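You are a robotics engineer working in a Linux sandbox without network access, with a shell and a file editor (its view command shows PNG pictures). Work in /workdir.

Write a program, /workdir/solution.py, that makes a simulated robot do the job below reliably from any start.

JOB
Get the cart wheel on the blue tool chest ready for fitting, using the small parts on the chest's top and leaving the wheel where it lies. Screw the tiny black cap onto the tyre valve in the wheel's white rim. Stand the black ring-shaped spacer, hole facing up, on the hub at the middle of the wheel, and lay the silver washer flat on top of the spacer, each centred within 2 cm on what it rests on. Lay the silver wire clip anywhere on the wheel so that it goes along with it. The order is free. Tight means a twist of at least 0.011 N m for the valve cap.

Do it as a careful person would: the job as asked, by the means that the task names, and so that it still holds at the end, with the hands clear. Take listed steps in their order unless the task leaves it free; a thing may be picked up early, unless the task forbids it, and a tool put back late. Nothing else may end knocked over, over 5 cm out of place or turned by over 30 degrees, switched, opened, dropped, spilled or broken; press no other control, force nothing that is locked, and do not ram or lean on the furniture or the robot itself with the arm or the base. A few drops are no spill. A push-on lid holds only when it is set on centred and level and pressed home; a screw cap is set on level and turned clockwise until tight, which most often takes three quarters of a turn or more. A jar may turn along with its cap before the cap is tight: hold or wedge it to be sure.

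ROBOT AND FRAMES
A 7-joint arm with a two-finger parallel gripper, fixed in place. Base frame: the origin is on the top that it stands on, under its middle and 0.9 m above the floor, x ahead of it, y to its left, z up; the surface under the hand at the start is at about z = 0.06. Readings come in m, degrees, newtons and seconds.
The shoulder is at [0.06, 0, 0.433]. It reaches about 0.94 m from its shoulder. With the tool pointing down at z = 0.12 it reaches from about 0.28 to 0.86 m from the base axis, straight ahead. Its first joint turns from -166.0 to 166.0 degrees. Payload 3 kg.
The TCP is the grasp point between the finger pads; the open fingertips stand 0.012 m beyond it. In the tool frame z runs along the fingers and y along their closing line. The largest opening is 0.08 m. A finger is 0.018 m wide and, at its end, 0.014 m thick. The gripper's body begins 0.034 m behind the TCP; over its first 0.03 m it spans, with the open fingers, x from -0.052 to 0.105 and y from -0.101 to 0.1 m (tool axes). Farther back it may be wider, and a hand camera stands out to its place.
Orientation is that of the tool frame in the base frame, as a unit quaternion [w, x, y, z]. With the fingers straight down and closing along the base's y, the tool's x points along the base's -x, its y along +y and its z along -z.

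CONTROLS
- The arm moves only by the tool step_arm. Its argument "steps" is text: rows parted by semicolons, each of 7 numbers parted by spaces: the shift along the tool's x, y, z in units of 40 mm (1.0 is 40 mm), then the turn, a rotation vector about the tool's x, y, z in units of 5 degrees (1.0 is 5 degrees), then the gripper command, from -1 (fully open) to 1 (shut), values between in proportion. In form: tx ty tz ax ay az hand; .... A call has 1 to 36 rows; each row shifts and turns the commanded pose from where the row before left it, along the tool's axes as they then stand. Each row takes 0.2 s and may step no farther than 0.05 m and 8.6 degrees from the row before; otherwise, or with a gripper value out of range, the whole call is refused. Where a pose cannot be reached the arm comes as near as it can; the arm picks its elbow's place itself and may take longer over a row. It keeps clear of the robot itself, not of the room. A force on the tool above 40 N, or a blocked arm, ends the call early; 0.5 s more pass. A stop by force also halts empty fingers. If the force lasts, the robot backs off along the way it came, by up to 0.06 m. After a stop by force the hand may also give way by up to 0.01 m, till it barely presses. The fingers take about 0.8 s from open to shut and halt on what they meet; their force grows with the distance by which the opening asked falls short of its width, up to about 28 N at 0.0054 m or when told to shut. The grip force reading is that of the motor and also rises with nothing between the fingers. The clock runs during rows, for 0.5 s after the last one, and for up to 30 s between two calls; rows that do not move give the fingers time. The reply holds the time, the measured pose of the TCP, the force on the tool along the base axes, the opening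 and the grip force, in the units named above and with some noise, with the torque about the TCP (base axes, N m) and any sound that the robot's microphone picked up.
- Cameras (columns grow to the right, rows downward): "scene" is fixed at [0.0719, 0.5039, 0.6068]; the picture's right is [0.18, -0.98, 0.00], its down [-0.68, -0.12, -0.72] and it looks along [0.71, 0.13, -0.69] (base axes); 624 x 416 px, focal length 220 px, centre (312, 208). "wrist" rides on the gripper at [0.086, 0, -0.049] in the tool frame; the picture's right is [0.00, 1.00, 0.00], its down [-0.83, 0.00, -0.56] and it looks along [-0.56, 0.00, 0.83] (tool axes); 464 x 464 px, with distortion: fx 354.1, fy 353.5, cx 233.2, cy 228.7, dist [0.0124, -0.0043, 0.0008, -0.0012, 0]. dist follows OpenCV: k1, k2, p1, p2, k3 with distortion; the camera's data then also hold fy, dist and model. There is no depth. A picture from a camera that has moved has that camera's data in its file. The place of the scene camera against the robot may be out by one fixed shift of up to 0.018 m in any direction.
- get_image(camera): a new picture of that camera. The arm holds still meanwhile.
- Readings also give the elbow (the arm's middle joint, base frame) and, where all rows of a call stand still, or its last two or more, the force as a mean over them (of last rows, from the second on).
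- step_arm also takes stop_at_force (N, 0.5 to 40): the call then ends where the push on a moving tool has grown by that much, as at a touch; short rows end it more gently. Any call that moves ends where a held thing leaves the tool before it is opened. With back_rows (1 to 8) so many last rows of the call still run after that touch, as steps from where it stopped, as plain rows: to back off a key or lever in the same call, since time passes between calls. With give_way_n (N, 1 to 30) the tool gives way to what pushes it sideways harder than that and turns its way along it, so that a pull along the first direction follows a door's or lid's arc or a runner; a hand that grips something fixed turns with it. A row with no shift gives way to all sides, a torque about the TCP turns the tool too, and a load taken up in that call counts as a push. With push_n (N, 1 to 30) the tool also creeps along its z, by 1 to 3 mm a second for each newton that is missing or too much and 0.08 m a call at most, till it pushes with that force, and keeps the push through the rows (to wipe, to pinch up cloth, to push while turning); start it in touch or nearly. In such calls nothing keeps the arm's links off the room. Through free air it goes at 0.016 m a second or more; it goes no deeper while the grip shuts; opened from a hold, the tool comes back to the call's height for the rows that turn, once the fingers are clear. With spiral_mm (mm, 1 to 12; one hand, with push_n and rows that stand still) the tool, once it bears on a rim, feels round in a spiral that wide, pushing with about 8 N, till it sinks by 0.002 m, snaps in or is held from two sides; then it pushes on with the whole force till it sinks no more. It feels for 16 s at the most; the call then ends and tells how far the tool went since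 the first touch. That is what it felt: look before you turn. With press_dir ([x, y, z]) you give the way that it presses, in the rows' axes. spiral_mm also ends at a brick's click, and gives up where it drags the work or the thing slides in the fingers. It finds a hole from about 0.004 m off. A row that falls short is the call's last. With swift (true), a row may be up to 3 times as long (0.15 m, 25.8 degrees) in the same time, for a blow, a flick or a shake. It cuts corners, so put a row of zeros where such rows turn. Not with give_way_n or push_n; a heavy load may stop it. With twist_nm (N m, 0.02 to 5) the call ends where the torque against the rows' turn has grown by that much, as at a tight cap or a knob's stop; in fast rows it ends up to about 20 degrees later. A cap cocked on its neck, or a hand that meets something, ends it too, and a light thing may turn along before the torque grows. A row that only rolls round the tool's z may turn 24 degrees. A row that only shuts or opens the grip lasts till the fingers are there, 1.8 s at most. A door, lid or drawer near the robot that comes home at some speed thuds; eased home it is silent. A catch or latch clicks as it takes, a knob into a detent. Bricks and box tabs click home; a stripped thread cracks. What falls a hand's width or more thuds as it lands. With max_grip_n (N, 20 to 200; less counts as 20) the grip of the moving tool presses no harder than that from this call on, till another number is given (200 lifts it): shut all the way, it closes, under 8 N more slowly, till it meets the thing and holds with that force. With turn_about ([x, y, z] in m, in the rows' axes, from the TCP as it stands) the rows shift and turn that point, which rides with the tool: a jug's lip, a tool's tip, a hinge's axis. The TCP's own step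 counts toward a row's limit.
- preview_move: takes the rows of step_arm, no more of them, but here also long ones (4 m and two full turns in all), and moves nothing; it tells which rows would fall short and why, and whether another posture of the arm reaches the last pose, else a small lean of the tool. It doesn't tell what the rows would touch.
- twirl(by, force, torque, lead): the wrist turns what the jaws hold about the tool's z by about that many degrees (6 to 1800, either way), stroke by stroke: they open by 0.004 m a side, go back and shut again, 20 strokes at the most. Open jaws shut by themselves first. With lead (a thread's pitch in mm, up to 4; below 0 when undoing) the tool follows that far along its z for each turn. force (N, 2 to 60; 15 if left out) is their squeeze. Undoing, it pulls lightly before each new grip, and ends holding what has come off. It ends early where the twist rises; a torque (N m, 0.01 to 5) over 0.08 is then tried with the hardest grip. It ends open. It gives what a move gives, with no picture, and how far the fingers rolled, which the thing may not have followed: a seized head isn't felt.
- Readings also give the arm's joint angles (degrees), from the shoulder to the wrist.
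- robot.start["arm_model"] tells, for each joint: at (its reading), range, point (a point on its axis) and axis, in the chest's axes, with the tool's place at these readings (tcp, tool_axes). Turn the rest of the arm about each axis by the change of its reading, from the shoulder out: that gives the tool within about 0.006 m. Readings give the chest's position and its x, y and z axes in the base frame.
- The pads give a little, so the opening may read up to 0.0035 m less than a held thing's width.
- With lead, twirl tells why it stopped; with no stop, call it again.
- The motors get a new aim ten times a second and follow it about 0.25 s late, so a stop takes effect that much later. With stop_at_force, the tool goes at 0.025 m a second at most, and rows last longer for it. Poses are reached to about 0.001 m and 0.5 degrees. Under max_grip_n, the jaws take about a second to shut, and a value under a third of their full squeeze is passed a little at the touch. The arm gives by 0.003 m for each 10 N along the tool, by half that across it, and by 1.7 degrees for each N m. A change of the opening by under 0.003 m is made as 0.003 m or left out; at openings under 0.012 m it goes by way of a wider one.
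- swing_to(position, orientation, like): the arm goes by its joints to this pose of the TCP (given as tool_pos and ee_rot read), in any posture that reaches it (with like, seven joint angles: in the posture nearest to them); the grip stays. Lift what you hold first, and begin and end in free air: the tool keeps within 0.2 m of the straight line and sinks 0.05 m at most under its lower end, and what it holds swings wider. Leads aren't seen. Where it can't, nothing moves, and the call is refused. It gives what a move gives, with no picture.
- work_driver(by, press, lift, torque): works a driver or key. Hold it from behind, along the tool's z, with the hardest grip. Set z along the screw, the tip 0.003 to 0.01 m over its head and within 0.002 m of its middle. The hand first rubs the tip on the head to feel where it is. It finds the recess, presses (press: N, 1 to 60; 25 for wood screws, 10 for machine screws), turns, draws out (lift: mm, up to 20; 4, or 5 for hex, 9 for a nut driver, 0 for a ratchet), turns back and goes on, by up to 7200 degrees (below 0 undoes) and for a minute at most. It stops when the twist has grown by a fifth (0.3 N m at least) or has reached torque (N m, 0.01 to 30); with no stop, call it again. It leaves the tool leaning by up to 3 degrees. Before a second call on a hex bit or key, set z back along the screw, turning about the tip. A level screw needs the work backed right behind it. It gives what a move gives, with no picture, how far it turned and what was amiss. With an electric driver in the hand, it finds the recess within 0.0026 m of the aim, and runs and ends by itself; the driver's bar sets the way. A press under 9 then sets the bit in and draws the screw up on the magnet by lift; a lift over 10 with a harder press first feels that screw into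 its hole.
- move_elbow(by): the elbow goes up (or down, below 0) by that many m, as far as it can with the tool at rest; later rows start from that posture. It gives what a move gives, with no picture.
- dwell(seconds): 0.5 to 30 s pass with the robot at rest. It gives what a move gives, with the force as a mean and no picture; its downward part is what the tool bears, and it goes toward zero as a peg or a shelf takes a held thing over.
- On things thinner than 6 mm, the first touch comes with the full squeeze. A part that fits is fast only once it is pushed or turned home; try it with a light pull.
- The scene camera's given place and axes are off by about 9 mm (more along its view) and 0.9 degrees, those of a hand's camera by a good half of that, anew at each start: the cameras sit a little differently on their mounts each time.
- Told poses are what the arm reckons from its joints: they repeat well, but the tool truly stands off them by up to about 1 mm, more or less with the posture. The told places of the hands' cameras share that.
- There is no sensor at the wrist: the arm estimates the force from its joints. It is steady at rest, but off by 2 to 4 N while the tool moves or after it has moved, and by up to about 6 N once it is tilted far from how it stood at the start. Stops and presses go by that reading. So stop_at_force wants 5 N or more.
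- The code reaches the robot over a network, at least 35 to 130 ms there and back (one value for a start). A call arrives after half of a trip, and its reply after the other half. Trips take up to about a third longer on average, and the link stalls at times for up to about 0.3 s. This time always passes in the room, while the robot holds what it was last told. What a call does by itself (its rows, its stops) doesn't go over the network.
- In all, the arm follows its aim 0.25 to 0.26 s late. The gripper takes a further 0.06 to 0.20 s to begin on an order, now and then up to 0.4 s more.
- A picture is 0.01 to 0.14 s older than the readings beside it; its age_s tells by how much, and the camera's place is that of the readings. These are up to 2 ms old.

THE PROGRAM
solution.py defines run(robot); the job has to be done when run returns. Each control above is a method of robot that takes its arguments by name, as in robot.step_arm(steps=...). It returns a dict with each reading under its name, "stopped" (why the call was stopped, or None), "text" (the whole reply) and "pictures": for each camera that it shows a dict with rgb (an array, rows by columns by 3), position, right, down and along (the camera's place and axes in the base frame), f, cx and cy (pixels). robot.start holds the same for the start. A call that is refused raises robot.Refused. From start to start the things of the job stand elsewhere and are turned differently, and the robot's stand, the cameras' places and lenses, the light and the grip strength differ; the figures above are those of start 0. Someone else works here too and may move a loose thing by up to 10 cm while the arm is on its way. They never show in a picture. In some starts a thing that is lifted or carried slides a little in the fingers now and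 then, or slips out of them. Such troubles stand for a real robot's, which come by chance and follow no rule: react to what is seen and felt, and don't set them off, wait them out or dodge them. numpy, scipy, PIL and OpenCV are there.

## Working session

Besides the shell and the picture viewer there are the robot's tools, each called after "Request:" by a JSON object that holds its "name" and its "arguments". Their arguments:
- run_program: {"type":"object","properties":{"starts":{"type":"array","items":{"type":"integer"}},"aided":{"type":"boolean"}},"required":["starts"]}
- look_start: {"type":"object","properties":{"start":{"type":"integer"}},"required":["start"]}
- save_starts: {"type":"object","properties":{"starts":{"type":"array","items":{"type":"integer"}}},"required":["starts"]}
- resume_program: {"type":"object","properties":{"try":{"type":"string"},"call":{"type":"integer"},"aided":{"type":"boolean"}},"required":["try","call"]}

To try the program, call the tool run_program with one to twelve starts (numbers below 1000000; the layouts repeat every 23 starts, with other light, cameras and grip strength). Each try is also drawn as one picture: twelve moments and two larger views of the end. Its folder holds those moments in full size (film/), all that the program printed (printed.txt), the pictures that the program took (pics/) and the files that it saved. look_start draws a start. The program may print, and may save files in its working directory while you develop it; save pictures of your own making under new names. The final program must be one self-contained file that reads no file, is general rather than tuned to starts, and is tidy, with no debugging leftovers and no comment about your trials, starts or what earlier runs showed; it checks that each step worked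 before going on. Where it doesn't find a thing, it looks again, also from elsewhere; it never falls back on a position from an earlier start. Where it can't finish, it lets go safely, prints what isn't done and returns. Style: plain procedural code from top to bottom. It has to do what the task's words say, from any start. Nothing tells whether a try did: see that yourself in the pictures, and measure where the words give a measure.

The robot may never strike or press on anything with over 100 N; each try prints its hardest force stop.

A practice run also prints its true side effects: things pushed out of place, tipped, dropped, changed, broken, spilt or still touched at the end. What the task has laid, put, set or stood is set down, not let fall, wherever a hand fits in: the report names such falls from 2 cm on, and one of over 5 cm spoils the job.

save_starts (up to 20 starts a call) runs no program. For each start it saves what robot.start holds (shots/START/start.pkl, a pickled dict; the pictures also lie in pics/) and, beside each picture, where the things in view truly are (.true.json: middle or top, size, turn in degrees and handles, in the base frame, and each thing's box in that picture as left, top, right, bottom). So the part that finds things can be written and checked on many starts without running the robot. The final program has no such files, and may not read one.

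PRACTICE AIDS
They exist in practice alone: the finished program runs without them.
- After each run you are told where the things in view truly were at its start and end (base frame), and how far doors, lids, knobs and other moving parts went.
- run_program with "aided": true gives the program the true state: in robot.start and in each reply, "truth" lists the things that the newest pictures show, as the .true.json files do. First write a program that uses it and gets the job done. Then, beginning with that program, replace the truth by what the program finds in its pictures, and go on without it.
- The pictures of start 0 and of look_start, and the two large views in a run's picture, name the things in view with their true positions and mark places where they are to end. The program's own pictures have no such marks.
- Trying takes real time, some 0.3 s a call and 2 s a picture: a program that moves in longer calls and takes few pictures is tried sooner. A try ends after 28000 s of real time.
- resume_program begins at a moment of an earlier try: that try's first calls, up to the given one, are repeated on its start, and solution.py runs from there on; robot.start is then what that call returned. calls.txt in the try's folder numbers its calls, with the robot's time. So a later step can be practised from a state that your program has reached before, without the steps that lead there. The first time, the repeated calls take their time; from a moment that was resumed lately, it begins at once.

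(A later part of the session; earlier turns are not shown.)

```bash
cd /workdir && cat dev/p4_plan.py
```

```text
# ---------------------------------------------------------------- room for the hand

@functools.lru_cache(maxsize=64)
def hand_points(opening):
    """Points on and between the fingers, and on the gripper's body, its camera and the wrist, in the tool's axes."""
    fingers = [(x, side * y, z) for side in (-1, 1) for z, inner, outer in FINGER for x in np.linspace(-PAD, PAD, 5)
               for y in np.linspace((opening / 2 + inner) * (z < TIP), opening / 2 + outer, 8 if z == TIP else 4)]
    palm = itertools.product(np.linspace(-0.032, 0.032, 5), np.linspace(-0.102, 0.102, 15), (-0.034, -0.064))
    spine = [(x, y, z) for y in np.linspace(-0.03, 0.03, 5) for x, z in (
        (-0.052, -0.085), (-0.052, -0.064), (-0.052, -0.044), (-0.042, -0.044), (0.046, -0.05), (0.06, -0.05),
        (0.075, -0.034), (0.09, -0.045), (0.105, -0.056), (0.105, -0.08))]
    return np.array(fingers), np.vstack([list(palm), spine, ring(-0.1 * UP, 0.055, 12), ring(-0.16 * UP, 0.115, 24)])


def skyline(s, points, margin, kind):
    """The height of whatever stands within a margin of these points, the part of this kind apart."""
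    radial = gap(points, s['wheel'])
    heights = [s['top'] + np.interp(radial + aside, *WHEEL_SHAPE) - abs(aside) for aside in (-margin, 0.0, margin)]
    heights.append(s['top'] + LIP_H * (inside_lip(s['chest'], points) < margin))
    posts = [(valve_tip(s)[None], VALVE_R, valve_tip(s)[2] + 0.008 * s['capped'] * (kind != 'cap'))]
    posts += [(*outline(part), part['pos'][2] + stature(part)) for part in s['parts'].values() if part['kind'] != kind]
    for centres, radius, top in posts:
        heights.append(np.where(gap(points[:, None], centres).min(axis=1) < radius + margin, top, -np.inf))
    return np.max(heights, axis=0)


def lift_needed(s, pose, points, margin, kind):
    """How much higher the hand has to be for these points of it to clear what stands around."""
    points = on_hand(pose, points)
    return np.max(skyline(s, points, margin, kind) - points[:, 2])


def forearm_room(s, pose):
    """How far the forearm, which bulges to one side of the wrist, stays from the wheel and a stack on its hub."""
    wrist = wrist_centre(pose)
    axes = np.array([SHOULDER - wrist, np.cross(attitude(*pose[3:])[:, 2], SHOULDER - wrist)])
    axes /= np.linalg.norm(axes, axis=1, keepdims=True)
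    points = wrist + np.array(list(itertools.product((0.0, 0.06, 0.12), (0.0, 0.05)))) @ axes
    radii, heights = np.c_[WHEEL_SHAPE, (RADIUS['washer'], HUB_H + HEIGHT['spacer'])]
    return np.hypot(gap(points, s['wheel'])[:, None] - radii, points[:, 2:] - s['top'] - heights).min() - FOREARM_R


def arm_fits(s, pose, margin, kind):
    """Whether the arm reaches this pose, and it and the gripper's body have room there."""
    turn = pose[3] - azimuth(pose)
    if not TURNS[0] <= turn <= TURNS[1] or pose[4] * heading(turn)[0] > np.interp(gap(pose, SHOULDER), *LEAN_OUT):
        return False
    if min(reach_left(pose), reach_left(pose + HOVER * RISE)) < 0.002 + margin / 2 or forearm_room(s, pose) < margin:
        return False
    if any(np.all(np.abs(pose - blocked) < [0.004, 0.004, 0.004, 8, 3]) for blocked in s['blocked']):
        return False
    return lift_needed(s, pose, hand_points(0.0)[1], margin, kind) < -0.004


def fits(s, pose, opening, margin, kind):
    """Whether the hand can come down to this pose from above."""
    return arm_fits(s, pose, margin, kind) and lift_needed(s, pose, hand_points(opening)[0], margin, kind) < 0.0005


def yaws_along(angle, place):
    """The yaws within the last joint's range that point along a line, either way."""
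    return [yaw for yaw in angle % 180 + np.arange(-360, 361, 180) if TURNS[0] <= yaw - azimuth(place) <= TURNS[1]]


def grip_point(part, tilt, lift):
    """Where a part's middle is, in the tool's axes, with the pads centred on it and their lowest corner this high."""
    axes = attitude(0.0, tilt)
    pad = np.array(list(itertools.product(np.linspace(-PAD, PAD, 19), [0.0], np.linspace(-0.01, TIP, 24)))) @ axes.T
    foot = pad[:, 2].min() - lift
    touch = stature(part) / 2 + 0.001 if part['stance'] == 'lying' else stature(part)
    return axes.T @ at_height(pad[pad[:, 2] - foot < max(touch, lift + 0.001)].mean(axis=0), foot + stature(part) / 2)


def plan_grasp(s, part, liked_turn=180):
    """The most upright grasp that reaches a part and leaves room round the hand, or None."""
    kind, away = part['kind'], azimuth(part['pos'])
    across, along = 2 * RADIUS[kind], 0.049 if kind == 'clip' else HEIGHT[kind]
    round_about = away + np.arange(TURNS[0], TURNS[1], 10)
    ways = [(yaw, across, 0) for yaw in round_about]
    if kind == 'clip' or part['stance'] == 'lying':
        ways = [(yaw, width, cost) for turn, width, cost in ((0, across, 0), (90, along, 30))
                for yaw in yaws_along(part['angle'] + turn, part['pos'])]
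        ways += [(yaw, abs(heading(yaw - part['angle'])[:2]) @ [across, along], 60) for yaw in round_about]
    lifts = [0.0] if kind in FLAT or part['stance'] == 'lying' else [0.002, 0.45 * HEIGHT[kind]]
    most = 0.012 if (kind, part['stance']) == ('spacer', 'lying') else 0.008
    options = itertools.product(ways, TILTS, lifts, (0.0, -0.005, 0.005, -most, most), ROOMS)

    def cost(option):
        (yaw, _, way_cost), tilt, lift, shift, (_, _, room_cost) = option
        off_centre = 8e5 * shift ** 2 + 1000 * abs(shift * tilt) * (kind == 'washer')
        return abs(tilt) + 0.03 * abs(yaw - away - liked_turn) + way_cost + 1000 * lift + off_centre + room_cost
    points = {(tilt, lift): grip_point(part, tilt, lift) for tilt in TILTS for lift in lifts}
    for (yaw, width, _), tilt, lift, shift, (play, margin, _) in sorted(options, key=cost):
        point = points[tilt, lift] + shift * attitude(0.0, tilt)[0]
        pose = pose_for(point, middle(part), yaw, tilt)
        if fits(s, pose, width + 2 * play, margin, kind):
            return {'part': part, 'pose': pose, 'point': point, 'width': width, 'opening': width + 2 * play,
                    'grounded': lift == 0.0, 'swing': 0}
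    return None


def turning_grasps(s, part, margin=0.003):
    """Slanting grasps, each with the swing of the hand that then tips the part over by a quarter turn."""
    kind, lying = part['kind'], part['stance'] == 'lying'
    yaws = yaws_along(part['angle'], part['pos']) if lying else azimuth(part['pos']) + np.arange(-100, 201, 15)
    depth, width = (0.004 if kind == 'spacer' else 0.0012), 2 * RADIUS[kind]
    for tilt, end in SWINGS[:-2] if lying else SWINGS:
        sine, cosine = np.sin(np.radians(tilt)), np.cos(np.radians(tilt))
        aside = np.sign(sine) * max(PAD - (stature(part) / 2 - depth * cosine) / abs(sine), 0.0)
        point = np.array([aside, 0.0, TIP - depth])
        for yaw in yaws:
            pose = pose_for(point, middle(part), yaw, tilt)
            wrong_way = lying and end * heading(yaw) @ heading(part['angle']) < 0
            if not wrong_way and fits(s, pose, width + 0.01, margin, kind):
                yield {'part': part, 'pose': pose, 'point': point, 'width': width, 'opening': width + 0.01,
                       'grounded': aside != 0.0, 'swing': end - tilt}
                break


def plan_slide(s, part, direction):
    """The hand's poses (coming down, on the part, at the end) and its opening for drawing a part this way, or None."""
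    kind, along = part['kind'], heading(direction)
    centres, radius = outline(part)
    front = np.max((centres - part['pos']) @ along) + radius
    offsets = np.maximum(front - np.array([0.018, 0.011, 0.004]), 0.0) if kind in FLAT else (0.006, 0.009, 0.011)
    opening = 0.0 if kind in FLAT else 2 * radius + 0.01
    for offset, length, slant in itertools.product(offsets, (0.08, 0.05, 0.025), (*range(24, 46, 3), 18, 12)):
        spot = part['pos'] + offset * along + stature(part) * (kind in FLAT) * UP
        spot += max(TYRE_R + 0.005 - gap(spot, s['wheel']), 0.0) * along
        for yaw in yaws_along(direction, spot):
            tilt = -slant * np.sign(heading(yaw) @ along)
            pose = pose_for(np.array([np.sign(tilt) * PAD, 0.0, TIP]), spot, yaw, tilt)
            way = pose + np.linspace(0.015, length, 5)[:, None] * np.r_[along, 0.0, 0.0]
            if arm_fits(s, pose, 0.002, kind) and all(fits(s, step, opening + 0.004, 0.002, kind) for step in way):
                return (way[0], pose, way[-1]), opening
    return None


def plan_rake(s, part):
    """The same for drawing a part in from the end of the arm's reach, under the outer one of the open fingers."""
    kind, away = part['kind'], azimuth(part['pos'])
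    for short, length, slant, turn in itertools.product(np.linspace(0.0, RADIUS[kind] + 0.001, 6), (0.05, 0.02),
                                                        range(24, 40), (140, 205, 35, -35, 130, 45, -45)):
        ahead, aside, _ = np.sign(heading(turn))
        spot = part['pos'] - short * heading(away) + stature(part) * UP
        pose = pose_for(np.array([ahead * PAD, -aside * 0.047, TIP]), spot, away + turn, ahead * slant)
        way = pose - np.linspace(0.0, length, 5)[:, None] * np.r_[heading(away), 0.0, 0.0]
        if all(fits(s, step, 0.08, 0.002, kind) for step in way):
            return (way[1], pose, way[-1]), 0.08
    return None


def plan_sweep(s, part):
    """Poses in which the shut fingers draw a part along the floor of the wheel's dish, away from the valve, or None."""
    side, radial = bearing(part['pos'] - s['wheel']), gap(part['pos'], s['wheel'])
    way = np.copysign(1.0, heading(side - s['valve_angle'])[1])
    for ahead, last, inward, tilt, yaw in itertools.product((0, 8, 16, 22), (0.048, 0.054, 0.06), (0.005, -0.005, -0.012),
                                                            sorted(TILTS, key=abs), yaws_along(side, part['pos'])):
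        tip = (TIP + PAD * abs(np.tan(np.radians(tilt)))) * UP
        poses = [pose_for(tip, s['wheel'] + radius * heading(side + way * turn) + DISH_H * UP, yaw + way * turn, tilt)
                 for radius, turn in np.linspace((radial - inward, ahead), (last, ahead + 35), 6)]
        if all(fits(s, pose + 0.001 * RISE, 0.002, 0.001, part['kind']) for pose in poses):
            return poses
    return None


def free_place(s, grasp):
    """A clear place on the mat for a held part: how it will rest there, and the hand's pose that sets it down.

    A part that has yet to be tipped over gets a place and a heading that allow it. None if there is no place.
    """
    part, (yaw, tilt), swing = grasp['part'], grasp['pose'][3:], grasp['swing']
    if swing:
        part = dict(part, stance='lying' if part['stance'] == 'inverted' else 'upright', angle=yaw + 180 * (swing < 0))
    places = level_grid(at_height(s['chest'], s['top']), 0.4, 0.02).reshape(-1, 3)
    places = places[(gap(places, SHOULDER) > 0.36) & (gap(places, SHOULDER) < 0.78)]
    for room in (0.06, 0.04, 0.025):
        clear = places[skyline(s, places, room, part['kind']) < s['top'] + 0.001]
        for turn, place in sorted(itertools.product(range(-300, 301, 20), clear),
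                                  key=lambda option: abs(option[0]) + 1000 * gap(option[1], part['pos'])):
            moved = dict(part, pos=place, angle=part['angle'] + turn)
            pose = pose_for(grasp['point'], middle(moved), yaw + turn, tilt + swing)
            if fits(s, pose + 0.004 * RISE, grasp['opening'], room / 6, part['kind']) and (
                    part['stance'] == 'upright' or any(turning_grasps(s, moved, room / 5))):
                return moved, pose
    return None


# ---------------------------------------------------------------- handling

def holding(s):
    if not s['held']:
        return False
    return 2 * RADIUS[s['held']['part']['kind']] - 0.006 < s['reading']['gripper_width'] < s['held']['width'] + 0.002


def check_hold(s):
    if not holding(s):
        raise Failed('it is not in the fingers')


def come_down(s, pose, short):
    """Come down from above to `short` metres over a pose, unless something is in the way."""
    travel(s, pose + HOVER * RISE)
    goal = pose + short * RISE
    if all(move(s, goal, step=0.005, stop_at_force=8) and hand_pose(s)[2] > goal[2] + 0.002 for _ in range(2)):
        s['blocked'].append(pose)
        raise Failed('the hand met something on its way down')


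def feel_ground(s, pose):
    """Sink till the hand stands still and stays behind its aim; returns the pose at which the fingertips touch."""
    for depth in (0.0, 0.0015, 0.003, 0.0045):
        before = hand_pose(s)[2] - pose[2]
        go(s, pose - depth * RISE, step=0.002)
        above = hand_pose(s)[2] - pose[2]
        print('feel', depth, round(above, 4), s['reading']['ft_force'][2])  # DEBUG
        if above + depth > 0.0012 and before - above < 0.0007:
            break
    return pose + above * RISE


def topple(s):
    """Nudge over a flat part that may stand on its edge between the fingers, away from the wheel."""
    set_opening(s, 0.01)
    s['held'], pose = None, hand_pose(s) + 0.008 * RISE
    aside = heading(pose[3] + 90)
    aside *= np.sign(aside @ (pose[:3] - s['wheel']))
    move(s, pose, pose + 0.014 * np.r_[aside, 0.0, 0.0], step=0.003, stop_at_force=6)


def grip(s, grasp):
    """Come down round a part and close the fingers on it."""
    pose, flat = grasp['pose'], grasp['part']['kind'] in FLAT
    s['opening'], grasp['part']['seen'] = grasp['opening'], None
    come_down(s, pose, 0.003 * grasp['grounded'])
    if grasp['grounded']:
        go(s, feel_ground(s, pose))
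    set_opening(s, 0.0, max_grip_n=200 if flat else 20)
    s['held'] = grasp
    note(s, 'gripped')  # DEBUG
    if flat and not holding(s):
        topple(s)
    check_hold(s)
    if not flat:
        set_opening(s, 0.0, max_grip_n=200)


def slide(s, part, poses, opening):
    """Draw a part over the mat, under the fingertips or between them."""
    (start, pose, end), s['opening'] = poses, opening
    between = 0.0 < opening < 0.08
    print('slide', part['kind'], pose, end - pose, gap(part['pos'], s['wheel']))  # DEBUG
    part.update(seen=None, pos=part['pos'] + (end - pose)[:3])
    # The fingers come down short of the part, which may lie under the tyre's bulge.
    come_down(s, start, 0.003)
    move(s, pose + 0.003 * RISE, step=0.003, stop_at_force=6)
    pose = feel_ground(s, at_height(hand_pose(s), pose[2])) + (0.001 if between else -0.001) * RISE
    move(s, pose)
    set_opening(s, 0.0, max_grip_n=20)
    move(s, at_height(end, pose[2]), step=0.006)
    note(s, 'drawn')  # DEBUG
    let_go(s)


def carry(s, pose):
    """Take the held part to just above a pose, going no higher than the things on the way ask for."""
    grasp, start = s['held'], hand_pose(s)
    part = grasp['part']
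    centres, radius = outline(part)
    load = np.vstack([ring(centre + z * UP, radius, 8) for centre in centres for z in (0.0, stature(part))])
    points = np.vstack([*hand_points(grasp['width']), (load - grasp['pose'][:3]) @ attitude(*grasp['pose'][3:])])
    count = int(max(gap(start, pose) / 0.03, np.linalg.norm((pose - start)[3:]) / 7) + 1)
    way = np.array([within_reach(p, 0.002) for p in np.linspace(start, pose, 3 * count + 1)])
    lifts = [max(lift_needed(s, p, points, 0.008, part['kind']), -forearm_room(s, p)) for p in way]
    heights = maximum_filter1d(way[:, 2] + lifts + 0.008, 5)
    for i, j in itertools.combinations(range(len(way)), 2):
        heights[i:j + 1] = np.maximum(heights[i:j + 1], np.linspace(heights[i], heights[j], j - i + 1))
    way[:, 2] = heights
    go(s, *way[::3], step=0.045)
    check_hold(s)


def lower(s, pose, beyond):
    """Go down to where the held part should touch, gently at the end."""
    stopped = hand_pose(s)[2] > pose[2] + 0.007 and move(s, pose + 0.004 * RISE, step=0.005, stop_at_force=7)
    stopped = stopped or move(s, pose - beyond * RISE, step=0.0015, stop_at_force=5)
    note(s, 'touch %.4f' % (hand_pose(s)[2] - pose[2]))  # DEBUG
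    check_hold(s)
    if not stopped or hand_pose(s)[2] > pose[2] + 0.012:
        raise Failed('it did not come to rest where it should')


def back_off(s):
    """Raise the hand clear of what it has just touched."""
    pose = within_reach(hand_pose(s) + 0.03 * RISE, 0.001)
    if all(move(s, pose, step=0.01) for _ in range(3)):
        raise Failed('the hand is stuck')


def let_go(s):
    set_opening(s, s['reading']['gripper_width'] + 0.009)
    s['held'] = None
    back_off(s)


def set_aside(s, moved, pose):
    """Set the held part down on the mat, as free_place has planned it."""
    carry(s, pose)
    lower(s, pose, 0.006)
    let_go(s)
    s['parts'][moved['kind']] = dict(moved, seen=None)


def free_hand(s):
    """After a failure: set down what the hand still holds, and bring it into free air."""
    s['aim'] = None
    place = holding(s) and free_place(s, dict(s['held'], swing=0))
    if place:
        with contextlib.suppress(Failed):
            set_aside(s, *place)
    if holding(s):
        move(s, at_height(hand_pose(s), s['top']), step=0.005, stop_at_force=6)
    with contextlib.suppress(Failed):
        let_go(s)
    straighten(s)
```

```bash
cd /workdir && cat dev/p5_job.py; cat dev/dbg.py
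```

```text
# ---------------------------------------------------------------- finding and taking a part

def survey(s, slant, places):
    """Views of places on the chest, given in its own axes; each is taken when it is asked for."""
    centre, along, across = at_height(s['chest'], s['top']), heading(s['chest'][2]), heading(s['chest'][2] + 90)
    return (look_at(s, centre + x * along + y * across, *slant, 0.28) for x, y in places)


def examine(s, wanted, place):
    """Look at a place from four sides; returns the loose part that best explains what is there, with its score."""
    s['opening'], views = 0.08, []
    for turn in (180, 90, 0, -90):
        pose = within_reach(pose_for(CAMERA_AT + 0.17 * CAMERA_ALONG, place, azimuth(place) + turn, -5), 0.015)
        travel(s, pose + max(lift_needed(s, pose, np.vstack(hand_points(0.08)), 0.02, None) + 0.03, 0.0) * RISE)
        views.append(without_parts(look(s) if on_wheel(s, place) else mat_only(s, look(s))[0], s['parts'].values()))
    kinds, levels = set(RADIUS) - s['done'], [0.0]
    if on_wheel(s, place):
        radial = np.minimum(gap(place, s['wheel']) + np.array([-0.012, 0.0, 0.012]), 0.14)
        kinds, levels = [wanted], np.unique(np.interp(radial, *WHEEL_SHAPE).round(3))
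    fitted = [match_edges(views, [trial for z in levels for trial in stances(kind, at_height(place, s['top'] + z))],
                          SEARCH[kind]) for kind in kinds]
    if wanted == 'washer' and in_dish(s, place):
        washer = stances(wanted, at_height(place, s['top'] + DISH_H))[0]
        fitted.append(match_edges(views, [dict(washer, angle=angle, roll=roll) for angle in range(0, 360, 15)
                                          for roll in range(20, 81, 10)], SEARCH[wanted]))
        fitted[-1]['score'] -= 0.25   # The edges of the dish look a little like a leaning washer.
    part = max(fitted, key=lambda fit: fit['score'] + 0.1 * (fit['kind'] == wanted))
    if on_wheel(s, place) and gap(part['pos'], s['wheel']) > CREST_R:
        part['score'] -= 0.12   # The knobs of the tread look a little like parts.
    if part['kind'] == 'cap' and part['stance'] == 'upright' and hollow_on_top(views, part):
        part['stance'] = 'inverted'
    print('examined', (1000 * (place - s['top'] * UP)).round(), [(f['kind'], round(f['score'], 2)) for f in fitted], part['kind'], part['stance'], (1000 * (middle(part) - 0.06 * UP)).round(1), part['angle'], part['roll'])  # DEBUG
    return dict(part, seen='close up')


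def likely_places(s, kind, last):
    """Places where a missing part may be: near where it was last, on the wheel, anywhere on the chest."""
    if last and not on_wheel(s, last['pos']):
        s['opening'] = 0.08
        yield from oddities(s, look_at(s, last['pos'], 180, -10, 0.25), kind)
    yield from changes(s)
    for slant, places in SURVEYS:
        for view in survey(s, slant, places):
            yield from oddities(s, view, kind)


def locate(s, kind):
    """A part as it is known, searched for if it has not been seen since it was last handled."""
    if kind in s['parts'] and s['parts'][kind]['seen']:
        return s['parts'][kind]
    last, sights = s['parts'].pop(kind, None), []
    for place in likely_places(s, kind, last):
        if all(gap(place, part['pos']) > 0.01 for part in sights):
            sights.append(examine(s, kind, place))
            if sights[-1]['score'] > 0.3:
                s['parts'][sights[-1]['kind']] = sights[-1]
                if kind in s['parts']:
                    break
    sights = [part for part in sights if part['kind'] == kind and part['score'] > 0.17]
    if not sights:
        raise Lost('it was not found')
    part = s['parts'][kind] = max(sights, key=lambda sight: sight['score'])
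    if last and part['stance'] == 'lying':
        # Its ends look alike, but a part that has fallen over mostly lies with its top the way it went.
        top_end = heading(last['angle']) if last['stance'] == 'lying' else part['pos'] - last['pos']
        part['angle'] += 180 * (heading(part['angle']) @ top_end < 0)
    return part


def shift(s, part):
    """Move a part to a clear place on the mat, tipping it over where that helps; False if there is no room to."""
    turning = [] if part['stance'] == 'upright' else turning_grasps(s, part)
    for grasp in itertools.chain(turning, [plan_grasp(s, part)]):
        place = grasp and free_place(s, grasp)
        if place:
            print('shift', part['kind'], grasp['pose'], grasp['swing'], grasp['point'], grasp['width'], '->', place[1])  # DEBUG
            s['done'].discard(part['kind'])
            grip(s, grasp)
            set_aside(s, *place)
            return True
    return False


def make_room(s, part):
    """Move away the part that keeps the hand from this one, and then this one; else draw it along the dish."""
    for other in list(s['parts'].values()):
        without = dict(s, parts={kind: known for kind, known in s['parts'].items() if known is not other})
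        if other is not part and plan_grasp(without, part) and shift(s, other) and shift(s, part):
            raise Failed('another part had to be moved first')
    part['seen'] = None
    poses = in_dish(s, part['pos']) and plan_sweep(s, part)
    if not poses:
        raise Lost('there is no room to grip it')
    print('sweep', poses[0], poses[-1])  # DEBUG
    s['opening'] = 0.0
    come_down(s, poses[0], stature(part) + 0.002)
    move(s, poses[0], step=0.0015, stop_at_force=5)
    note(s, 'on it')  # DEBUG
    move(s, *(at_height(pose, hand_pose(s)[2]) for pose in poses), step=0.002, push_n=5)
    note(s, 'swept')  # DEBUG
    raise Failed('it had to be drawn clear first')


def draw_clear(s, part):
    """Slide a part out of a place where the hand would have to be steep or askew to grip it; False if it stays."""
    outward, flat, plan = bearing(part['pos'] - s['wheel']), part['kind'] in FLAT, None
    broadside = abs(heading(part['angle'] - outward)[1]) * (part['kind'] == 'clip')
    if gap(part['pos'], s['wheel']) < TYRE_R + 0.025 + 0.075 * broadside:
        plan = plan_slide(s, part, outward)
    elif gap(part['pos'], SHOULDER) > 0.835 and (flat or not plan_grasp(s, part)):
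        plan = (flat and plan_slide(s, part, azimuth(part['pos']) + 180)) or plan_rake(s, part)
    if plan:
        slide(s, part, *plan)
    return bool(plan)


def take(s, kind):
    """Get a part into the fingers, upright and from the mat."""
    for _ in range(8):
        part = locate(s, kind)
        on_mat = not on_wheel(s, part['pos'])
        if on_mat and draw_clear(s, part):
            continue
        grasp = part['stance'] == 'upright' and on_mat and plan_grasp(s, part)
        if not grasp:
            if not shift(s, part):
                make_room(s, part)
            continue
        if part['seen'] == 'close up':
            return grip(s, grasp)
        s['opening'], part['seen'] = grasp['opening'], None
        travel(s, grasp['pose'] + HOVER * RISE)
        found = parts_on_mat(s, look(s), set(RADIUS) - s['done'])
        s['parts'].update(found)
        fresh = kind in found and plan_grasp(s, found[kind], grasp['pose'][3] - azimuth(grasp['pose']))
        if fresh and gap(fresh['pose'], grasp['pose']) < 0.012:
            return grip(s, fresh)
    raise Failed('it could not be picked up')


# ---------------------------------------------------------------- the job

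def wheel_in_place(s, views):
    """Whether the white rim's edge runs where it was measured."""
    edge = [ring(np.zeros(3), RIM_R + aside, 96) for aside in (-0.002, 0.002)]
    held = np.concatenate([contrasts(view, edge, s['wheel'] + RIM_H * UP, 0.25) for view in views])
    print('wheel check', np.sum(held > 0.5), np.sum(held != 0))  # DEBUG
    return np.sum(held > 0.5) >= 0.6 * np.sum(held != 0)


def review(s):
    """Look the wheel over from four sides and note which parts are in their places."""
    s['opening'] = 0.08
    for _ in range(2):
        s['views'] = [look_at(s, s['wheel'] + HUB_H * UP, turn, -5, 0.22) for turn in (180, 90, 0, -90)]
        if wheel_in_place(s, s['views']):
            break
        measure_wheel(s)
    hub = s['wheel'] + HUB_H * UP
    spacer = match_edges(s['views'], stances('spacer', hub)[:1], 0.015)
    washer = match_edges(s['views'], stances('washer', hub + HEIGHT['spacer'] * UP), 0.015)
    stacked = washer['score'] > max(spacer['score'], 0.35)
    s['capped'] = not brass_shows(s, s['views'])
    placed = {'cap'} if s['capped'] and s['tight'] else set()
    for part, there in ((spacer, stacked or spacer['score'] > 0.35), (washer, stacked)):
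        if there:
            s['parts'][part['kind']] = dict(part, seen=None)
            placed.add(part['kind'])
    if 'clip' in s['done']:
        placed.add('clip')
    if placed - s['done'] or not s['before']:
        s['before'] = s['views']
    s['done'] = placed
    print('review', placed, s['capped'], 'spacer %.2f' % spacer['score'], spacer['pos'] - hub, 'washer %.2f' % washer['score'], washer['pos'] - hub)  # DEBUG


def slid_in_hand(s, view):
    """How far the held washer is seen to have slid along the pads, in x and y and 5 mm at the most."""
    pose = hand_pose(s)
    expected = on_hand(pose, s['held']['point']) - HEIGHT['washer'] / 2 * UP
    washer = match_edges([view], stances('washer', expected), 0.012)
    ahead, aside = ((washer['pos'] - expected) @ heading(pose[3] + turn) for turn in (0, 90))
    print('slid', ahead, aside, washer['score'])  # DEBUG
    return np.clip(ahead, -0.005, 0.005) * heading(pose[3])[:2] * (washer['score'] > 0.25 and abs(aside) < 0.003)


def bring_to_wheel(s, places):
    """Rest the held part at the first of these (point, yaw) that the hand fits at."""
    grasp = s['held']
    for point, yaw in places:
        pose = pose_for(grasp['point'], middle(dict(grasp['part'], pos=point)), yaw, grasp['pose'][4])
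        if fits(s, pose + 0.003 * RISE, grasp['width'], 0.001, grasp['part']['kind']):
            carry(s, pose)
            view = look(s)
            if not wheel_in_place(s, [view]):
                raise Failed('the wheel has moved')
            if grasp['part']['kind'] == 'washer':
                pose[:2] -= slid_in_hand(s, view)
                go(s, at_height(pose, hand_pose(s)[2]))
            return lower(s, pose, 0.008)
    raise Failed('there is no room for the hand at the wheel')


def any_yaw(s, point):
    """The point with all yaws, those nearest to the present one first."""
    return [(point, s['held']['pose'][3] + turn) for turn in sorted(range(-180, 181, 15), key=abs)]


def seat_cap(s):
    """Feel round with the held cap till it sinks onto the valve."""
    start = hand_pose(s)
    for width in (2, 3, 3, 4, 6):
        down = list(tool_frame(s)[1].T @ -UP)
        reading = send_rows(s, [[0.0] * 6] * 10, push_n=5, spiral_mm=width, press_dir=down)
        s['aim'] = None
        dropped = -reading.get('the tool went since the first touch', UP)[2]
        sunk = valve_tip(s)[2] - on_hand(hand_pose(s), s['held']['point'])[2] + HEIGHT['cap'] / 2
        note(s, 'spiral %d %.4f %s' % (width, sunk, on_hand(hand_pose(s), s['held']['point']) - valve_tip(s)))  # DEBUG
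        check_hold(s)
        if sunk > 0.01:
            break
        if max(sunk, dropped) > 0.0025:
            return
        go(s, hand_pose(s) + 0.004 * RISE, start + 0.004 * RISE, step=0.002)
        lower(s, start, 0.008)
    raise Failed('it did not go onto the valve')


def screw_cap(s):
    """Seat the cap on the valve and turn it tight."""
    if s['capped']:
        grasp = plan_grasp(s, stances('cap', valve_tip(s))[0])
        if not grasp:
            raise Lost('there is no room to grip it')
        grip(s, grasp)
    else:
        take(s, 'cap')
        s['rolled'] = 0.0
        bring_to_wheel(s, any_yaw(s, valve_tip(s)))
    seat_cap(s)
    set_opening(s, 0.018)
    s['held'], stops = None, 0
    for _ in range(10):
        go(s, np.r_[valve_tip(s) + 0.0115 * UP, hand_pose(s)[3], 0.0], step=0.002)
        reading = command(s, 'twirl', by=360, force=10, torque=0.03, lead=0.8)
        s['aim'] = None
        rolled = reading.get('fingers rolled', 0.0)
        s['rolled'] += rolled
        note(s, 'twirl %s' % reading.get('fingers rolled'))  # DEBUG
        stops = stops + 1 if 'twist' in str(reading['stopped']) else 0
        if stops > 1 and rolled < 60:
            break
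    back_off(s)
    s['tight'] = stops > 1 and s['rolled'] > 270
    if not s['tight']:
        raise Failed('it did not screw down')
    s['parts'].pop('cap', None)


def stand_spacer(s):
    """Stand the spacer on the hub."""
    take(s, 'spacer')
    bring_to_wheel(s, any_yaw(s, s['wheel'] + HUB_H * UP))
    let_go(s)


def lay_washer(s):
    """Lay the washer on the spacer."""
    take(s, 'washer')
    bring_to_wheel(s, any_yaw(s, s['parts']['spacer']['pos'] + HEIGHT['spacer'] * UP))
    let_go(s)


def lay_clip(s):
    """Lay the clip along the tyre's crest, on the side that it comes from, unless it lies on the wheel already."""
    part = locate(s, 'clip')
    if not on_wheel(s, part['pos']) or (in_dish(s, part['pos']) and plan_grasp(s, part)):
        take(s, 'clip')
        part, yaw = s['held']['part'], s['held']['pose'][3]
        sides = bearing(part['pos'] - s['wheel']) + np.array([0, 30, -30, 60, -60])
        bring_to_wheel(s, [(s['wheel'] + CREST_R * heading(side) + TYRE_H * UP, turned) for side in sides for turned in
                           sorted(yaws_along(side + 90 + yaw - part['angle'], s['wheel']), key=lambda y: abs(y - yaw))])
        place = on_hand(hand_pose(s), s['held']['point'])
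        let_go(s)
        if examine(s, 'clip', place)['score'] < 0.25:
            raise Failed('it is not seen where it was laid')
    s['done'].add('clip')


STEPS = {'cap': screw_cap, 'spacer': stand_spacer, 'washer': lay_washer, 'clip': lay_clip}


def survey_chest(s):
    """Find the wheel, the chest's edges and the small parts."""
    views = measure_wheel(s)
    for turn in (30, -30):
        travel(s, np.r_[s['wheel'] + 0.33 * UP, azimuth(s['wheel']) + turn, 0.0])
        views.append(look(s))
    s['chest'] = fit_chest(s, views)
    close = list(survey(s, *SURVEYS[0]))
    print('chest', s['chest'])  # DEBUG
    s['chest'] = fit_chest(s, close, fit_chest(s, views + close))
    sights = [part for view in close for part in parts_on_mat(s, view, RADIUS).values()]
    s['parts'].update((part['kind'], part) for part in sorted(sights, key=lambda part: part['score'])
                      if part['kind'] not in s['done'])


def do_steps(s):
    """Work through the steps, looking at the wheel after each try at one."""
    tries_left = dict.fromkeys(STEPS, 12)
    while True:
        review(s)
        todo = [kind for kind in STEPS if kind not in s['done'] and tries_left[kind] > 0
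                and (kind != 'washer' or 'spacer' in s['done'])]
        if not todo:
            return
        kind = todo[0]
        tries_left[kind] -= 1
        try:
            STEPS[kind](s)
        except (Failed, s['robot'].Refused) as failure:
            note(s, 'FAILED %s %s' % (kind, failure))  # DEBUG
            print('Setback with the %s: %s.' % (kind, failure))
            s['trouble'][kind] = failure
            tries_left[kind] -= 4 * isinstance(failure, Lost)
            free_hand(s)


def run(robot):
    s = {'robot': robot, 'reading': robot.start, 'aim': None, 'opening': 0.08, 'mount': np.zeros(6),
         'top': NOMINAL_TOP, 'parts': {}, 'done': set(), 'trouble': {}, 'blocked': [], 'held': None,
         'before': None, 'capped': False, 'tight': False, 'rolled': 0.0}
    for _ in range(3):
        try:
            survey_chest(s)
            do_steps(s)
            break
        except (Failed, robot.Refused) as failure:
            print('Interrupted:', failure)
            with contextlib.suppress(Failed, robot.Refused):
                free_hand(s)
    for kind in STEPS:
        if kind not in s['done']:
            print('Not done: the %s is not in its place (%s).' % (kind, s['trouble'].get(kind, 'not tried')))


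import pickle, sys, traceback, copy
np.set_printoptions(precision=4, suppress=True, linewidth=200)
LOG = []
SHORT = {'valve cap': 'cap', 'wheel spacer': 'spacer', 'axle washer': 'washer', 'axle clip': 'clip', 'cart wheel': 'wheel'}
_look = look
def look(s, tag=None):
    r = s['robot'].get_image(camera='wrist')
    class One:
        def get_image(self, camera): return r
    view = _look(dict(s, robot=One()))
    f = sys._getframe(1)
    while f.f_code.co_name in ('look_at', '<listcomp>', '<genexpr>'): f = f.f_back
    LOG.append(dict(tag=tag or f.f_code.co_name, pic=r['pictures']['wrist'], truth=r.get('truth', []),
                    reading={k: v for k, v in s['reading'].items() if k not in ('pictures', 'truth')},
                    state={k: copy.deepcopy(v) for k, v in s.items() if k not in ('robot', 'reading', 'scene', 'views', 'before', 'trouble')}))
    line = 'LOOK %d %s t=%.0f' % (len(LOG) - 1, LOG[-1]['tag'], s['reading']['time_s'])
    if s.get('held'):
        for t in r.get('truth', []):
            if SHORT.get(t['name']) == s['held']['part']['kind']:
                pos, axes = tool_frame(s)
                line += ' inhand %s want %s tilt %s' % ((1000 * axes.T @ (np.array(t['centre']) - pos)).round(1), (1000*s['held']['point']).round(1), t.get('tilt'))
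    if LOG[-1]['tag'] in ('examine', 'review') and (len(LOG) < 2 or LOG[-2]['tag'] != LOG[-1]['tag'] or len(LOG) % 4 == 0 and LOG[-1]['tag'] == 'examine'):
        line = line.replace('LOOK', 'SEEN') + ''.join(' %s%s/%d/%d' % (SHORT[t['name']], (1000 * (np.array(t['centre']) - [0, 0, 0.06])).round().astype(int), t['tilt'], t['yaw']) for t in r.get('truth', []) if SHORT.get(t['name']) in RADIUS)
    print(line)
    return view
_print = print
def print(*a):
    if str(a[0]).startswith(('Not done', 'Interrupted', 'Setback')): _print(*a)
    _print(*a, file=open('dbg.txt', 'a'))
def short(t): return t and t.split(';')[0].replace('the force on the tool changed by as much as was asked', 'touch').replace('stopped in ', '')[:70]
def note(s, text):
    r = s['reading']
    print('%6.1f %s | pos %s ang %s w %.4f F %s stop %s' % (r['time_s'], text, np.array(r['tool_pos']), np.round(hand_pose(s)[3:]), r['gripper_width'], np.array(r['ft_force']), short(r.get('stopped'))))
_command = command
def command(s, name, **arguments):
    r = _command(s, name, **arguments)
    extra = {k: v for k, v in r.items() if k not in s['robot'].start and k not in ('stopped', 'text', 'pictures', 'truth')}
    if r['stopped'] or 'heard' in extra: print('  %.1f %s STOP %s %s' % (r['time_s'], name, short(r['stopped']), {k: v for k, v in extra.items() if k in ('heard', 'fingers rolled') or 'went' in k}))
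    return r
_run = run
def run(robot):
    try:
        _run(robot)
    except Exception:
        print(traceback.format_exc()); _print('EXCEPTION', traceback.format_exc().splitlines()[-1])
    finally:
        pickle.dump(LOG, open('log.pkl', 'wb'))
```

Request:
{"name": "run_program", "arguments": {"starts": [344,46,47,49,50,52], "aided": true}}

```text
start 344: the program ran to its end; ended at 612 s after 277 calls; force stops 0; side effects: none; picture: runs/050_start344/film.png
truly, at the start (base frame, m): cart wheel middle [0.474, 0.318, 0.103], turned 135.0 degrees; wheel spacer middle [0.697, 0.569, 0.071], turned -68.0 degrees; axle washer middle [0.684, 0.51, 0.061], turned 88.0 degrees; axle clip middle [0.707, 0.405, 0.061], turned 135.0 degrees
truly, at the end (base frame, m): cart wheel middle [0.474, 0.318, 0.103], turned 135.0 degrees; wheel spacer middle [0.473, 0.319, 0.154], turned -86.0 degrees; axle washer middle [0.474, 0.319, 0.166], turned 165.0 degrees; axle clip middle [0.707, 0.405, 0.061], turned 135.0 degrees; top tool chest drawer middle [0.467, 0.452, -0.03], slid to 0.0 (shut 0.0, open 0.375); second tool chest drawer middle [0.467, 0.452, -0.126], slid to 0.0 (shut 0.0, open 0.375)
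truly, parts that move: top tool chest drawer slides from 0 (shut) to 375 (open) mm: 0 at the start, 0 to 0 on the way, 0 at the end; second tool chest drawer slides from 0 (shut) to 375 (open) mm: 0 at the start, 0 to 0 on the way, 0 at the end; third tool chest drawer slides from 0 (shut) to 375 (open) mm: 0 at the start, 0 to 0 on the way, 0 at the end; fourth tool chest drawer slides from 0 (shut) to 375 (open) mm: 0 at the start, 0 to 0 on the way, 0 at the end
Setback with the washer: injected.
Setback with the washer: injected.
Setback with the washer: injected.
Setback with the washer: it had to be drawn clear first.

start 46: the program ran to its end; ended at 957 s after 468 calls; force stops 0; side effects: none; picture: runs/050_start46/film.png
truly, at the start (base frame, m): cart wheel middle [0.485, 0.277, 0.103], turned -176.0 degrees; wheel spacer middle [0.589, 0.564, 0.071], turned 98.0 degrees; axle washer middle [0.647, 0.538, 0.061], turned 131.0 degrees; axle clip middle [0.742, 0.441, 0.061], turned 135.0 degrees
truly, at the end (base frame, m): cart wheel middle [0.485, 0.277, 0.103], turned -176.0 degrees; wheel spacer middle [0.486, 0.276, 0.154], turned 99.0 degrees; axle washer middle [0.443, 0.222, 0.12], turned 137.0 degrees; axle clip middle [0.742, 0.441, 0.061], turned 135.0 degrees; top tool chest drawer middle [0.502, 0.488, -0.03], slid to 0.0 (shut 0.0, open 0.375); second tool chest drawer middle [0.502, 0.488, -0.126], slid to 0.0 (shut 0.0, open 0.375)
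truly, parts that move: top tool chest drawer slides from 0 (shut) to 375 (open) mm: 0 at the start, 0 to 0 on the way, 0 at the end; second tool chest drawer slides from 0 (shut) to 375 (open) mm: 0 at the start, 0 to 0 on the way, 0 at the end; third tool chest drawer slides from 0 (shut) to 375 (open) mm: 0 at the start, 0 to 0 on the way, 0 at the end; fourth tool chest drawer slides from 0 (shut) to 375 (open) mm: 0 at the start, 0 to 0 on the way, 0 at the end
Setback with the washer: injected.
Setback with the washer: it had to be drawn clear first.
Setback with the washer: it had to be drawn clear first.
Setback with the washer: there is no room to grip it.
Setback with the washer: there is no room to grip it.
Not done: the washer is not in its place (there is no room to grip it).

start 47: the program ran to its end; ended at 1435 s after 690 calls; force stops 2, the hardest at 70 N; side effects: none; picture: runs/050_start47/film.png
truly, at the start (base frame, m): cart wheel middle [0.486, -0.048, 0.103], turned -7.0 degrees; wheel spacer middle [0.842, 0.04, 0.071], turned 118.0 degrees; axle washer middle [0.841, -0.089, 0.061], turned -155.0 degrees; axle clip middle [0.736, -0.213, 0.061], turned 90.0 degrees
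truly, at the end (base frame, m): cart wheel middle [0.486, -0.048, 0.103], turned -7.0 degrees; wheel spacer middle [0.488, -0.047, 0.154], turned 115.0 degrees; axle washer middle [0.489, -0.046, 0.166], turned 139.0 degrees; top tool chest drawer middle [0.6, -0.01, -0.03], slid to 0.0 (shut 0.0, open 0.375); second tool chest drawer middle [0.6, -0.01, -0.126], slid to 0.0 (shut 0.0, open 0.375)
truly, parts that move: top tool chest drawer slides from 0 (shut) to 375 (open) mm: 0 at the start, 0 to 0 on the way, 0 at the end; second tool chest drawer slides from 0 (shut) to 375 (open) mm: 0 at the start, 0 to 0 on the way, 0 at the end; third tool chest drawer slides from 0 (shut) to 375 (open) mm: 0 at the start, 0 to 0 on the way, 0 at the end; fourth tool chest drawer slides from 0 (shut) to 375 (open) mm: 0 at the start, 0 to 0 on the way, 0 at the end
Setback with the washer: injected.
Setback with the washer: a move was out of reach, approached as far as the arm can.
Setback with the washer: it had to be drawn clear first.
Setback with the washer: it is not in the fingers.
Setback with the washer: it had to be drawn clear first.
Setback with the washer: it had to be drawn clear first.
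Setback with the washer: injected.
Setback with the washer: injected.
Setback with the washer: it is not in the fingers.
Setback with the washer: another part had to be moved first.

start 49: the program ran to its end; ended at 903 s after 416 calls; force stops 0; side effects: none; picture: runs/050_start49/film.png
truly, at the start (base frame, m): cart wheel middle [0.422, 0.308, 0.103], turned 108.0 degrees; wheel spacer middle [0.62, 0.558, 0.071], turned 144.0 degrees; axle washer middle [0.69, 0.41, 0.061], turned 146.0 degrees; axle clip middle [0.671, 0.441, 0.061], turned 135.0 degrees
truly, at the end (base frame, m): cart wheel middle [0.422, 0.307, 0.103], turned 108.0 degrees; wheel spacer middle [0.422, 0.307, 0.154], turned 144.0 degrees; axle washer middle [0.423, 0.308, 0.166], turned 137.0 degrees; axle clip middle [0.671, 0.441, 0.061], turned 135.0 degrees; top tool chest drawer middle [0.432, 0.488, -0.03], slid to 0.0 (shut 0.0, open 0.375); valve cap middle [0.474, 0.601, 0.066], turned 135.0 degrees
truly, parts that move: top tool chest drawer slides from 0 (shut) to 375 (open) mm: 0 at the start, 0 to 0 on the way, 0 at the end; second tool chest drawer slides from 0 (shut) to 375 (open) mm: 0 at the start, 0 to 0 on the way, 0 at the end; third tool chest drawer slides from 0 (shut) to 375 (open) mm: 0 at the start, 0 to 0 on the way, 0 at the end
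Setback with the washer: injected.
Setback with the washer: injected.
Setback with the washer: injected.
Setback with the washer: it had to be drawn clear first.

start 50: the program ran to its end; ended at 1438 s after 648 calls; force stops 0; side effects: none; picture: runs/050_start50/film.png
truly, at the start (base frame, m): cart wheel middle [0.455, 0.207, 0.103], turned 70.0 degrees; wheel spacer middle [0.765, 0.256, 0.071], turned -48.0 degrees; axle washer middle [0.799, 0.146, 0.061], turned -7.0 degrees; axle clip middle [0.736, 0.037, 0.061], turned 90.0 degrees
truly, at the end (base frame, m): cart wheel middle [0.455, 0.207, 0.103], turned 70.0 degrees; wheel spacer middle [0.455, 0.205, 0.154], turned -49.0 degrees; axle washer middle [0.513, 0.241, 0.119], turned -30.0 degrees; top tool chest drawer middle [0.6, 0.24, -0.03], slid to 0.0 (shut 0.0, open 0.375)
truly, parts that move: top tool chest drawer slides from 0 (shut) to 375 (open) mm: 0 at the start, 0 to 0 on the way, 0 at the end; second tool chest drawer slides from 0 (shut) to 375 (open) mm: 0 at the start, 0 to 0 on the way, 0 at the end; third tool chest drawer slides from 0 (shut) to 375 (open) mm: 0 at the start, 0 to 0 on the way, 0 at the end; fourth tool chest drawer slides from 0 (shut) to 375 (open) mm: 0 at the start, 0 to 0 on the way, 0 at the end
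Setback with the washer: injected.
Setback with the washer: another part had to be moved first.
Setback with the washer: injected.
Setback with the washer: a move was out of reach, approached as far as the arm can.
Setback with the washer: it had to be drawn clear first.
Setback with the washer: it is not in the fingers.
Setback with the washer: injected.
Setback with the washer: a move was out of reach, approached as far as the arm can.
Interrupted: the hand is stuck
Interrupted: the hand is stuck
Interrupted: the hand is stuck
Not done: the washer is not in its place (a move was out of reach, approached as far as the arm can).

start 52: the program ran to its end; ended at 2124 s after 861 calls; force stops 0; side effects: none; picture: runs/050_start52/film.png
truly, at the start (base frame, m): cart wheel middle [0.405, 0.313, 0.103], turned -24.0 degrees; wheel spacer middle [0.568, 0.562, 0.071], turned -101.0 degrees; axle washer middle [0.628, 0.478, 0.061], turned 15.0 degrees; axle clip middle [0.707, 0.405, 0.061], turned 135.0 degrees; valve cap middle [0.509, 0.566, 0.066], turned 135.0 degrees; top tool chest drawer middle [0.467, 0.452, -0.03], slid to 0.0 (shut 0.0, open 0.375)
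truly, at the end (base frame, m): cart wheel middle [0.405, 0.313, 0.103], turned -24.0 degrees; wheel spacer middle [0.405, 0.313, 0.154], turned -101.0 degrees; axle washer middle [0.381, 0.25, 0.121], turned 1.0 degrees; top tool chest drawer middle [0.467, 0.452, -0.03], slid to 0.0 (shut 0.0, open 0.375); second tool chest drawer middle [0.467, 0.452, -0.126], slid to 0.0 (shut 0.0, open 0.375)
truly, parts that move: top tool chest drawer slides from 0 (shut) to 375 (open) mm: 0 at the start, 0 to 0 on the way, 0 at the end; second tool chest drawer slides from 0 (shut) to 375 (open) mm: 0 at the start, 0 to 0 on the way, 0 at the end; third tool chest drawer slides from 0 (shut) to 375 (open) mm: 0 at the start, 0 to 0 on the way, 0 at the end; fourth tool chest drawer slides from 0 (shut) to 375 (open) mm: 0 at the start, 0 to 0 on the way, 0 at the end
Setback with the washer: injected.
Setback with the washer: injected.
Setback with the washer: it had to be drawn clear first.
Setback with the washer: there is no room to grip it.
Setback with the washer: there is no room to grip it.
Not done: the washer is not in its place (there is no room to grip it).
```

```bash
cd /workdir && python viz/dish.py 050 344 46 47 49 50 52 2>&1 | cut -c1-220 | head -150; cat viz/lg.sh
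```

```text
== 344 valve 136 az 38 d 522

INJ 
  true r63 a227 h48 t0: ex(r63 a227 0.41/0.07 roll 0) shift washer(r55 a227 tilt 0) w0269 . w0277 
INJ 
  true r66 a84 h59 t49: ex(r66 a84 0.17/0.37 roll 50) shift washer(r58 a84 tilt 0) w0286 . w0286 
INJ 
  true r63 a161 h48 t0: ex(r63 a161 0.4/0.12 roll 0) sweep(r61 a161>r50 a196 tilt -10) z50 to r51 a195 None 
  true r58 a179 h48 t0: ex(r59 a179 0.46/0.1 roll 0) shift washer(r54 a179 tilt 0) w0283 . w0269 
  true r1 a63 h106 t0:
== 46 valve 184 az 33 d 507

INJ 
  true r68 a234 h59 t54: ex(r67 a234 0.21/0.23 roll 50) . . sweep(r63 a234>r55 a269 tilt 4) z65 to r55 a268 None 
  true r68 a233 h59 t54: ex(r68 a233 0.16/0.19 roll 50) sweep(r64 a233>r55 a268 tilt 4) z67 to r54 a267 None 
  true r70 a233 h60 t60: ex(r79 a254 0.15/0.21 roll 70) . . F:e is no room to grip it  
  true r70 a233 h60 t60: ex(r70 a233 0.15/0.17 roll 70) . F:e is no room to grip it  
  true r70 a233 h60 t60:
== 47 valve 352 az -6 d 429

INJ 
  true r67 a318 h58 t51: ex(r67 a317 0.15/0.26 roll 50) F:d as far as the arm can  
  true r67 a318 h58 t51: ex(r67 a318 0.15/0.26 roll 50) . sweep(r62 a318>r48 a283 tilt 0) z66 to r49 a283 None 
  true r67 a312 h59 t53: ex(r64 a310 0.22/0.19 roll 0) . shift washer(r61 a310 tilt 12) w0017 F:t is not in the fingers  
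  true r62 a324 h48 t0: ex(r63 a325 0.38/0.1 roll 0) sweep(r58 a325>r48 a290 tilt 0) z50 to r55 a318 row 7: the force on the tool passed its limit at 40 N (the readings ar 
  true r60 a321 h48 t0: ex(r61 a321 0.4/0.12 roll 0) sweep(r56 a320>r48 a286 tilt 0) z49 to r49 a285 None 
  true r57 a297 h48 t0: ex(r57 a297 0.47/0.12 roll 0) shift washer(r57 a297 tilt -4) w0283 . w0287 
INJ 
  true r57 a70 h48 t0: ex(r58 a69 0.56/0.09 roll 0) shift washer(r53 a69 tilt 0) w0281 . w0281 
INJ 
  true r64 a315 h57 t38: ex(r64 a314 0.2/0.2 roll 0) shift washer(r56 a315 tilt 0) w0264 F:t is not in the fingers  
  true r32 a323 h48 t180: ex(r32 a323 0.67/0.13 roll 0) shift spacer(r0 a318 tilt 0) w0234 shift washer(r32 a323 tilt 0) w0268 F:t had to be moved first  . w0238 . w0283 
  true r3 a30 h106 t180:
== 49 valve 108 az 40 d 476

INJ 
  true r66 a332 h59 t46: ex(r67 a333 0.22/0.28 roll 50) . . . . . . shift washer(r59 a333 tilt -2) w0286 . w0283 
INJ 
  true r63 a287 h48 t0: . ex(r63 a287 0.42/0.08 roll 0) shift washer(r55 a286 tilt 0) w0277 . w0283 
INJ 
  true r61 a77 h48 t0: . ex(r62 a76 0.43/0.05 roll 0) sweep(r57 a76>r48 a41 tilt 0) z49 to r48 a42 None 
  true r57 a58 h48 t0: ex(r58 a58 0.53/0.09 roll 0) shift washer(r53 a58 tilt 0) w0272 . w0286 
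  true r0 a306 h106 t0:
== 50 valve 70 az 28 d 446

INJ 
  true r62 a251 h48 t0: . . ex(r62 a251 0.39/0.21 roll 0) shift spacer(r1 a281 tilt 0) w0230 shift washer(r57 a251 tilt 0) w0285 F:t had to be moved first  
  true r226 a271 h1 t0: . w0226 
  true r226 a271 h1 t0: . w0285 
INJ 
  true r67 a293 h59 t52: F:d as far as the arm can  
  true r67 a293 h59 t52: ex(r68 a294 0.17/0.22 roll 60) . . . . . . . . . . sweep(r64 a294>r55 a259 tilt 4) z67 to r55 a259 None 
  true r66 a294 h58 t48: ex(r63 a293 0.24/0.23 roll 0) . . . . . . . shift washer(r60 a293 tilt 12) w0039 F:t is not in the fingers  
  true r61 a280 h48 t0: ex(r62 a280 0.3/0.07 roll 0) shift washer(r57 a280 tilt -4) w0265 . w0281 
INJ 
  true r68 a31 h59 t52: . F:d as far as the arm can 
== 52 valve 336 az 42 d 466

INJ 
  true r61 a233 h48 t0: ex(r62 a233 0.37/0.25 roll 0) shift washer(r57 a233 tilt -4) w0266 . w0278 
INJ 
  true r66 a262 h60 t55: ex(r67 a262 0.16/0.28 roll 60) . . . . . . . . . . . . . . . . sweep(r63 a262>r55 a227 tilt 4) z64 to r54 a227 None 
  true r67 a249 h61 t75: ex(r77 a268 0.15/0.23 roll 70) . . . . . . . . . . . . . . . . . . . F:e is no room to grip it  
  true r67 a249 h61 t75: ex(r77 a268 0.16/0.23 roll 70) . . . . . . . . . . . . . . . . . . F:e is no room to grip it  
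  true r67 a249 h61 t75:
#!/bin/sh
# lg.sh RUN start...   condensed log
r=$1; shift
for k in "$@"; do echo == $k; grep -v 'LOOK\|STOP row [0-9]*: touch\|^  File\|^    \S\|^ *[~^]*$' runs/${r}_start$k/dbg.txt | sed "s/'kind': //; s/'stance': //; s/'flip': 1, //; s/'score': 1, //; s/array//; s/ stop None//; s/ F \[[^]]*\]//; s/np.float64//g; s/\(touch -\?0\.[0-9]\{4\}\)[0-9e-]*/\1/" | cut -c1-${W:-150}; done
```

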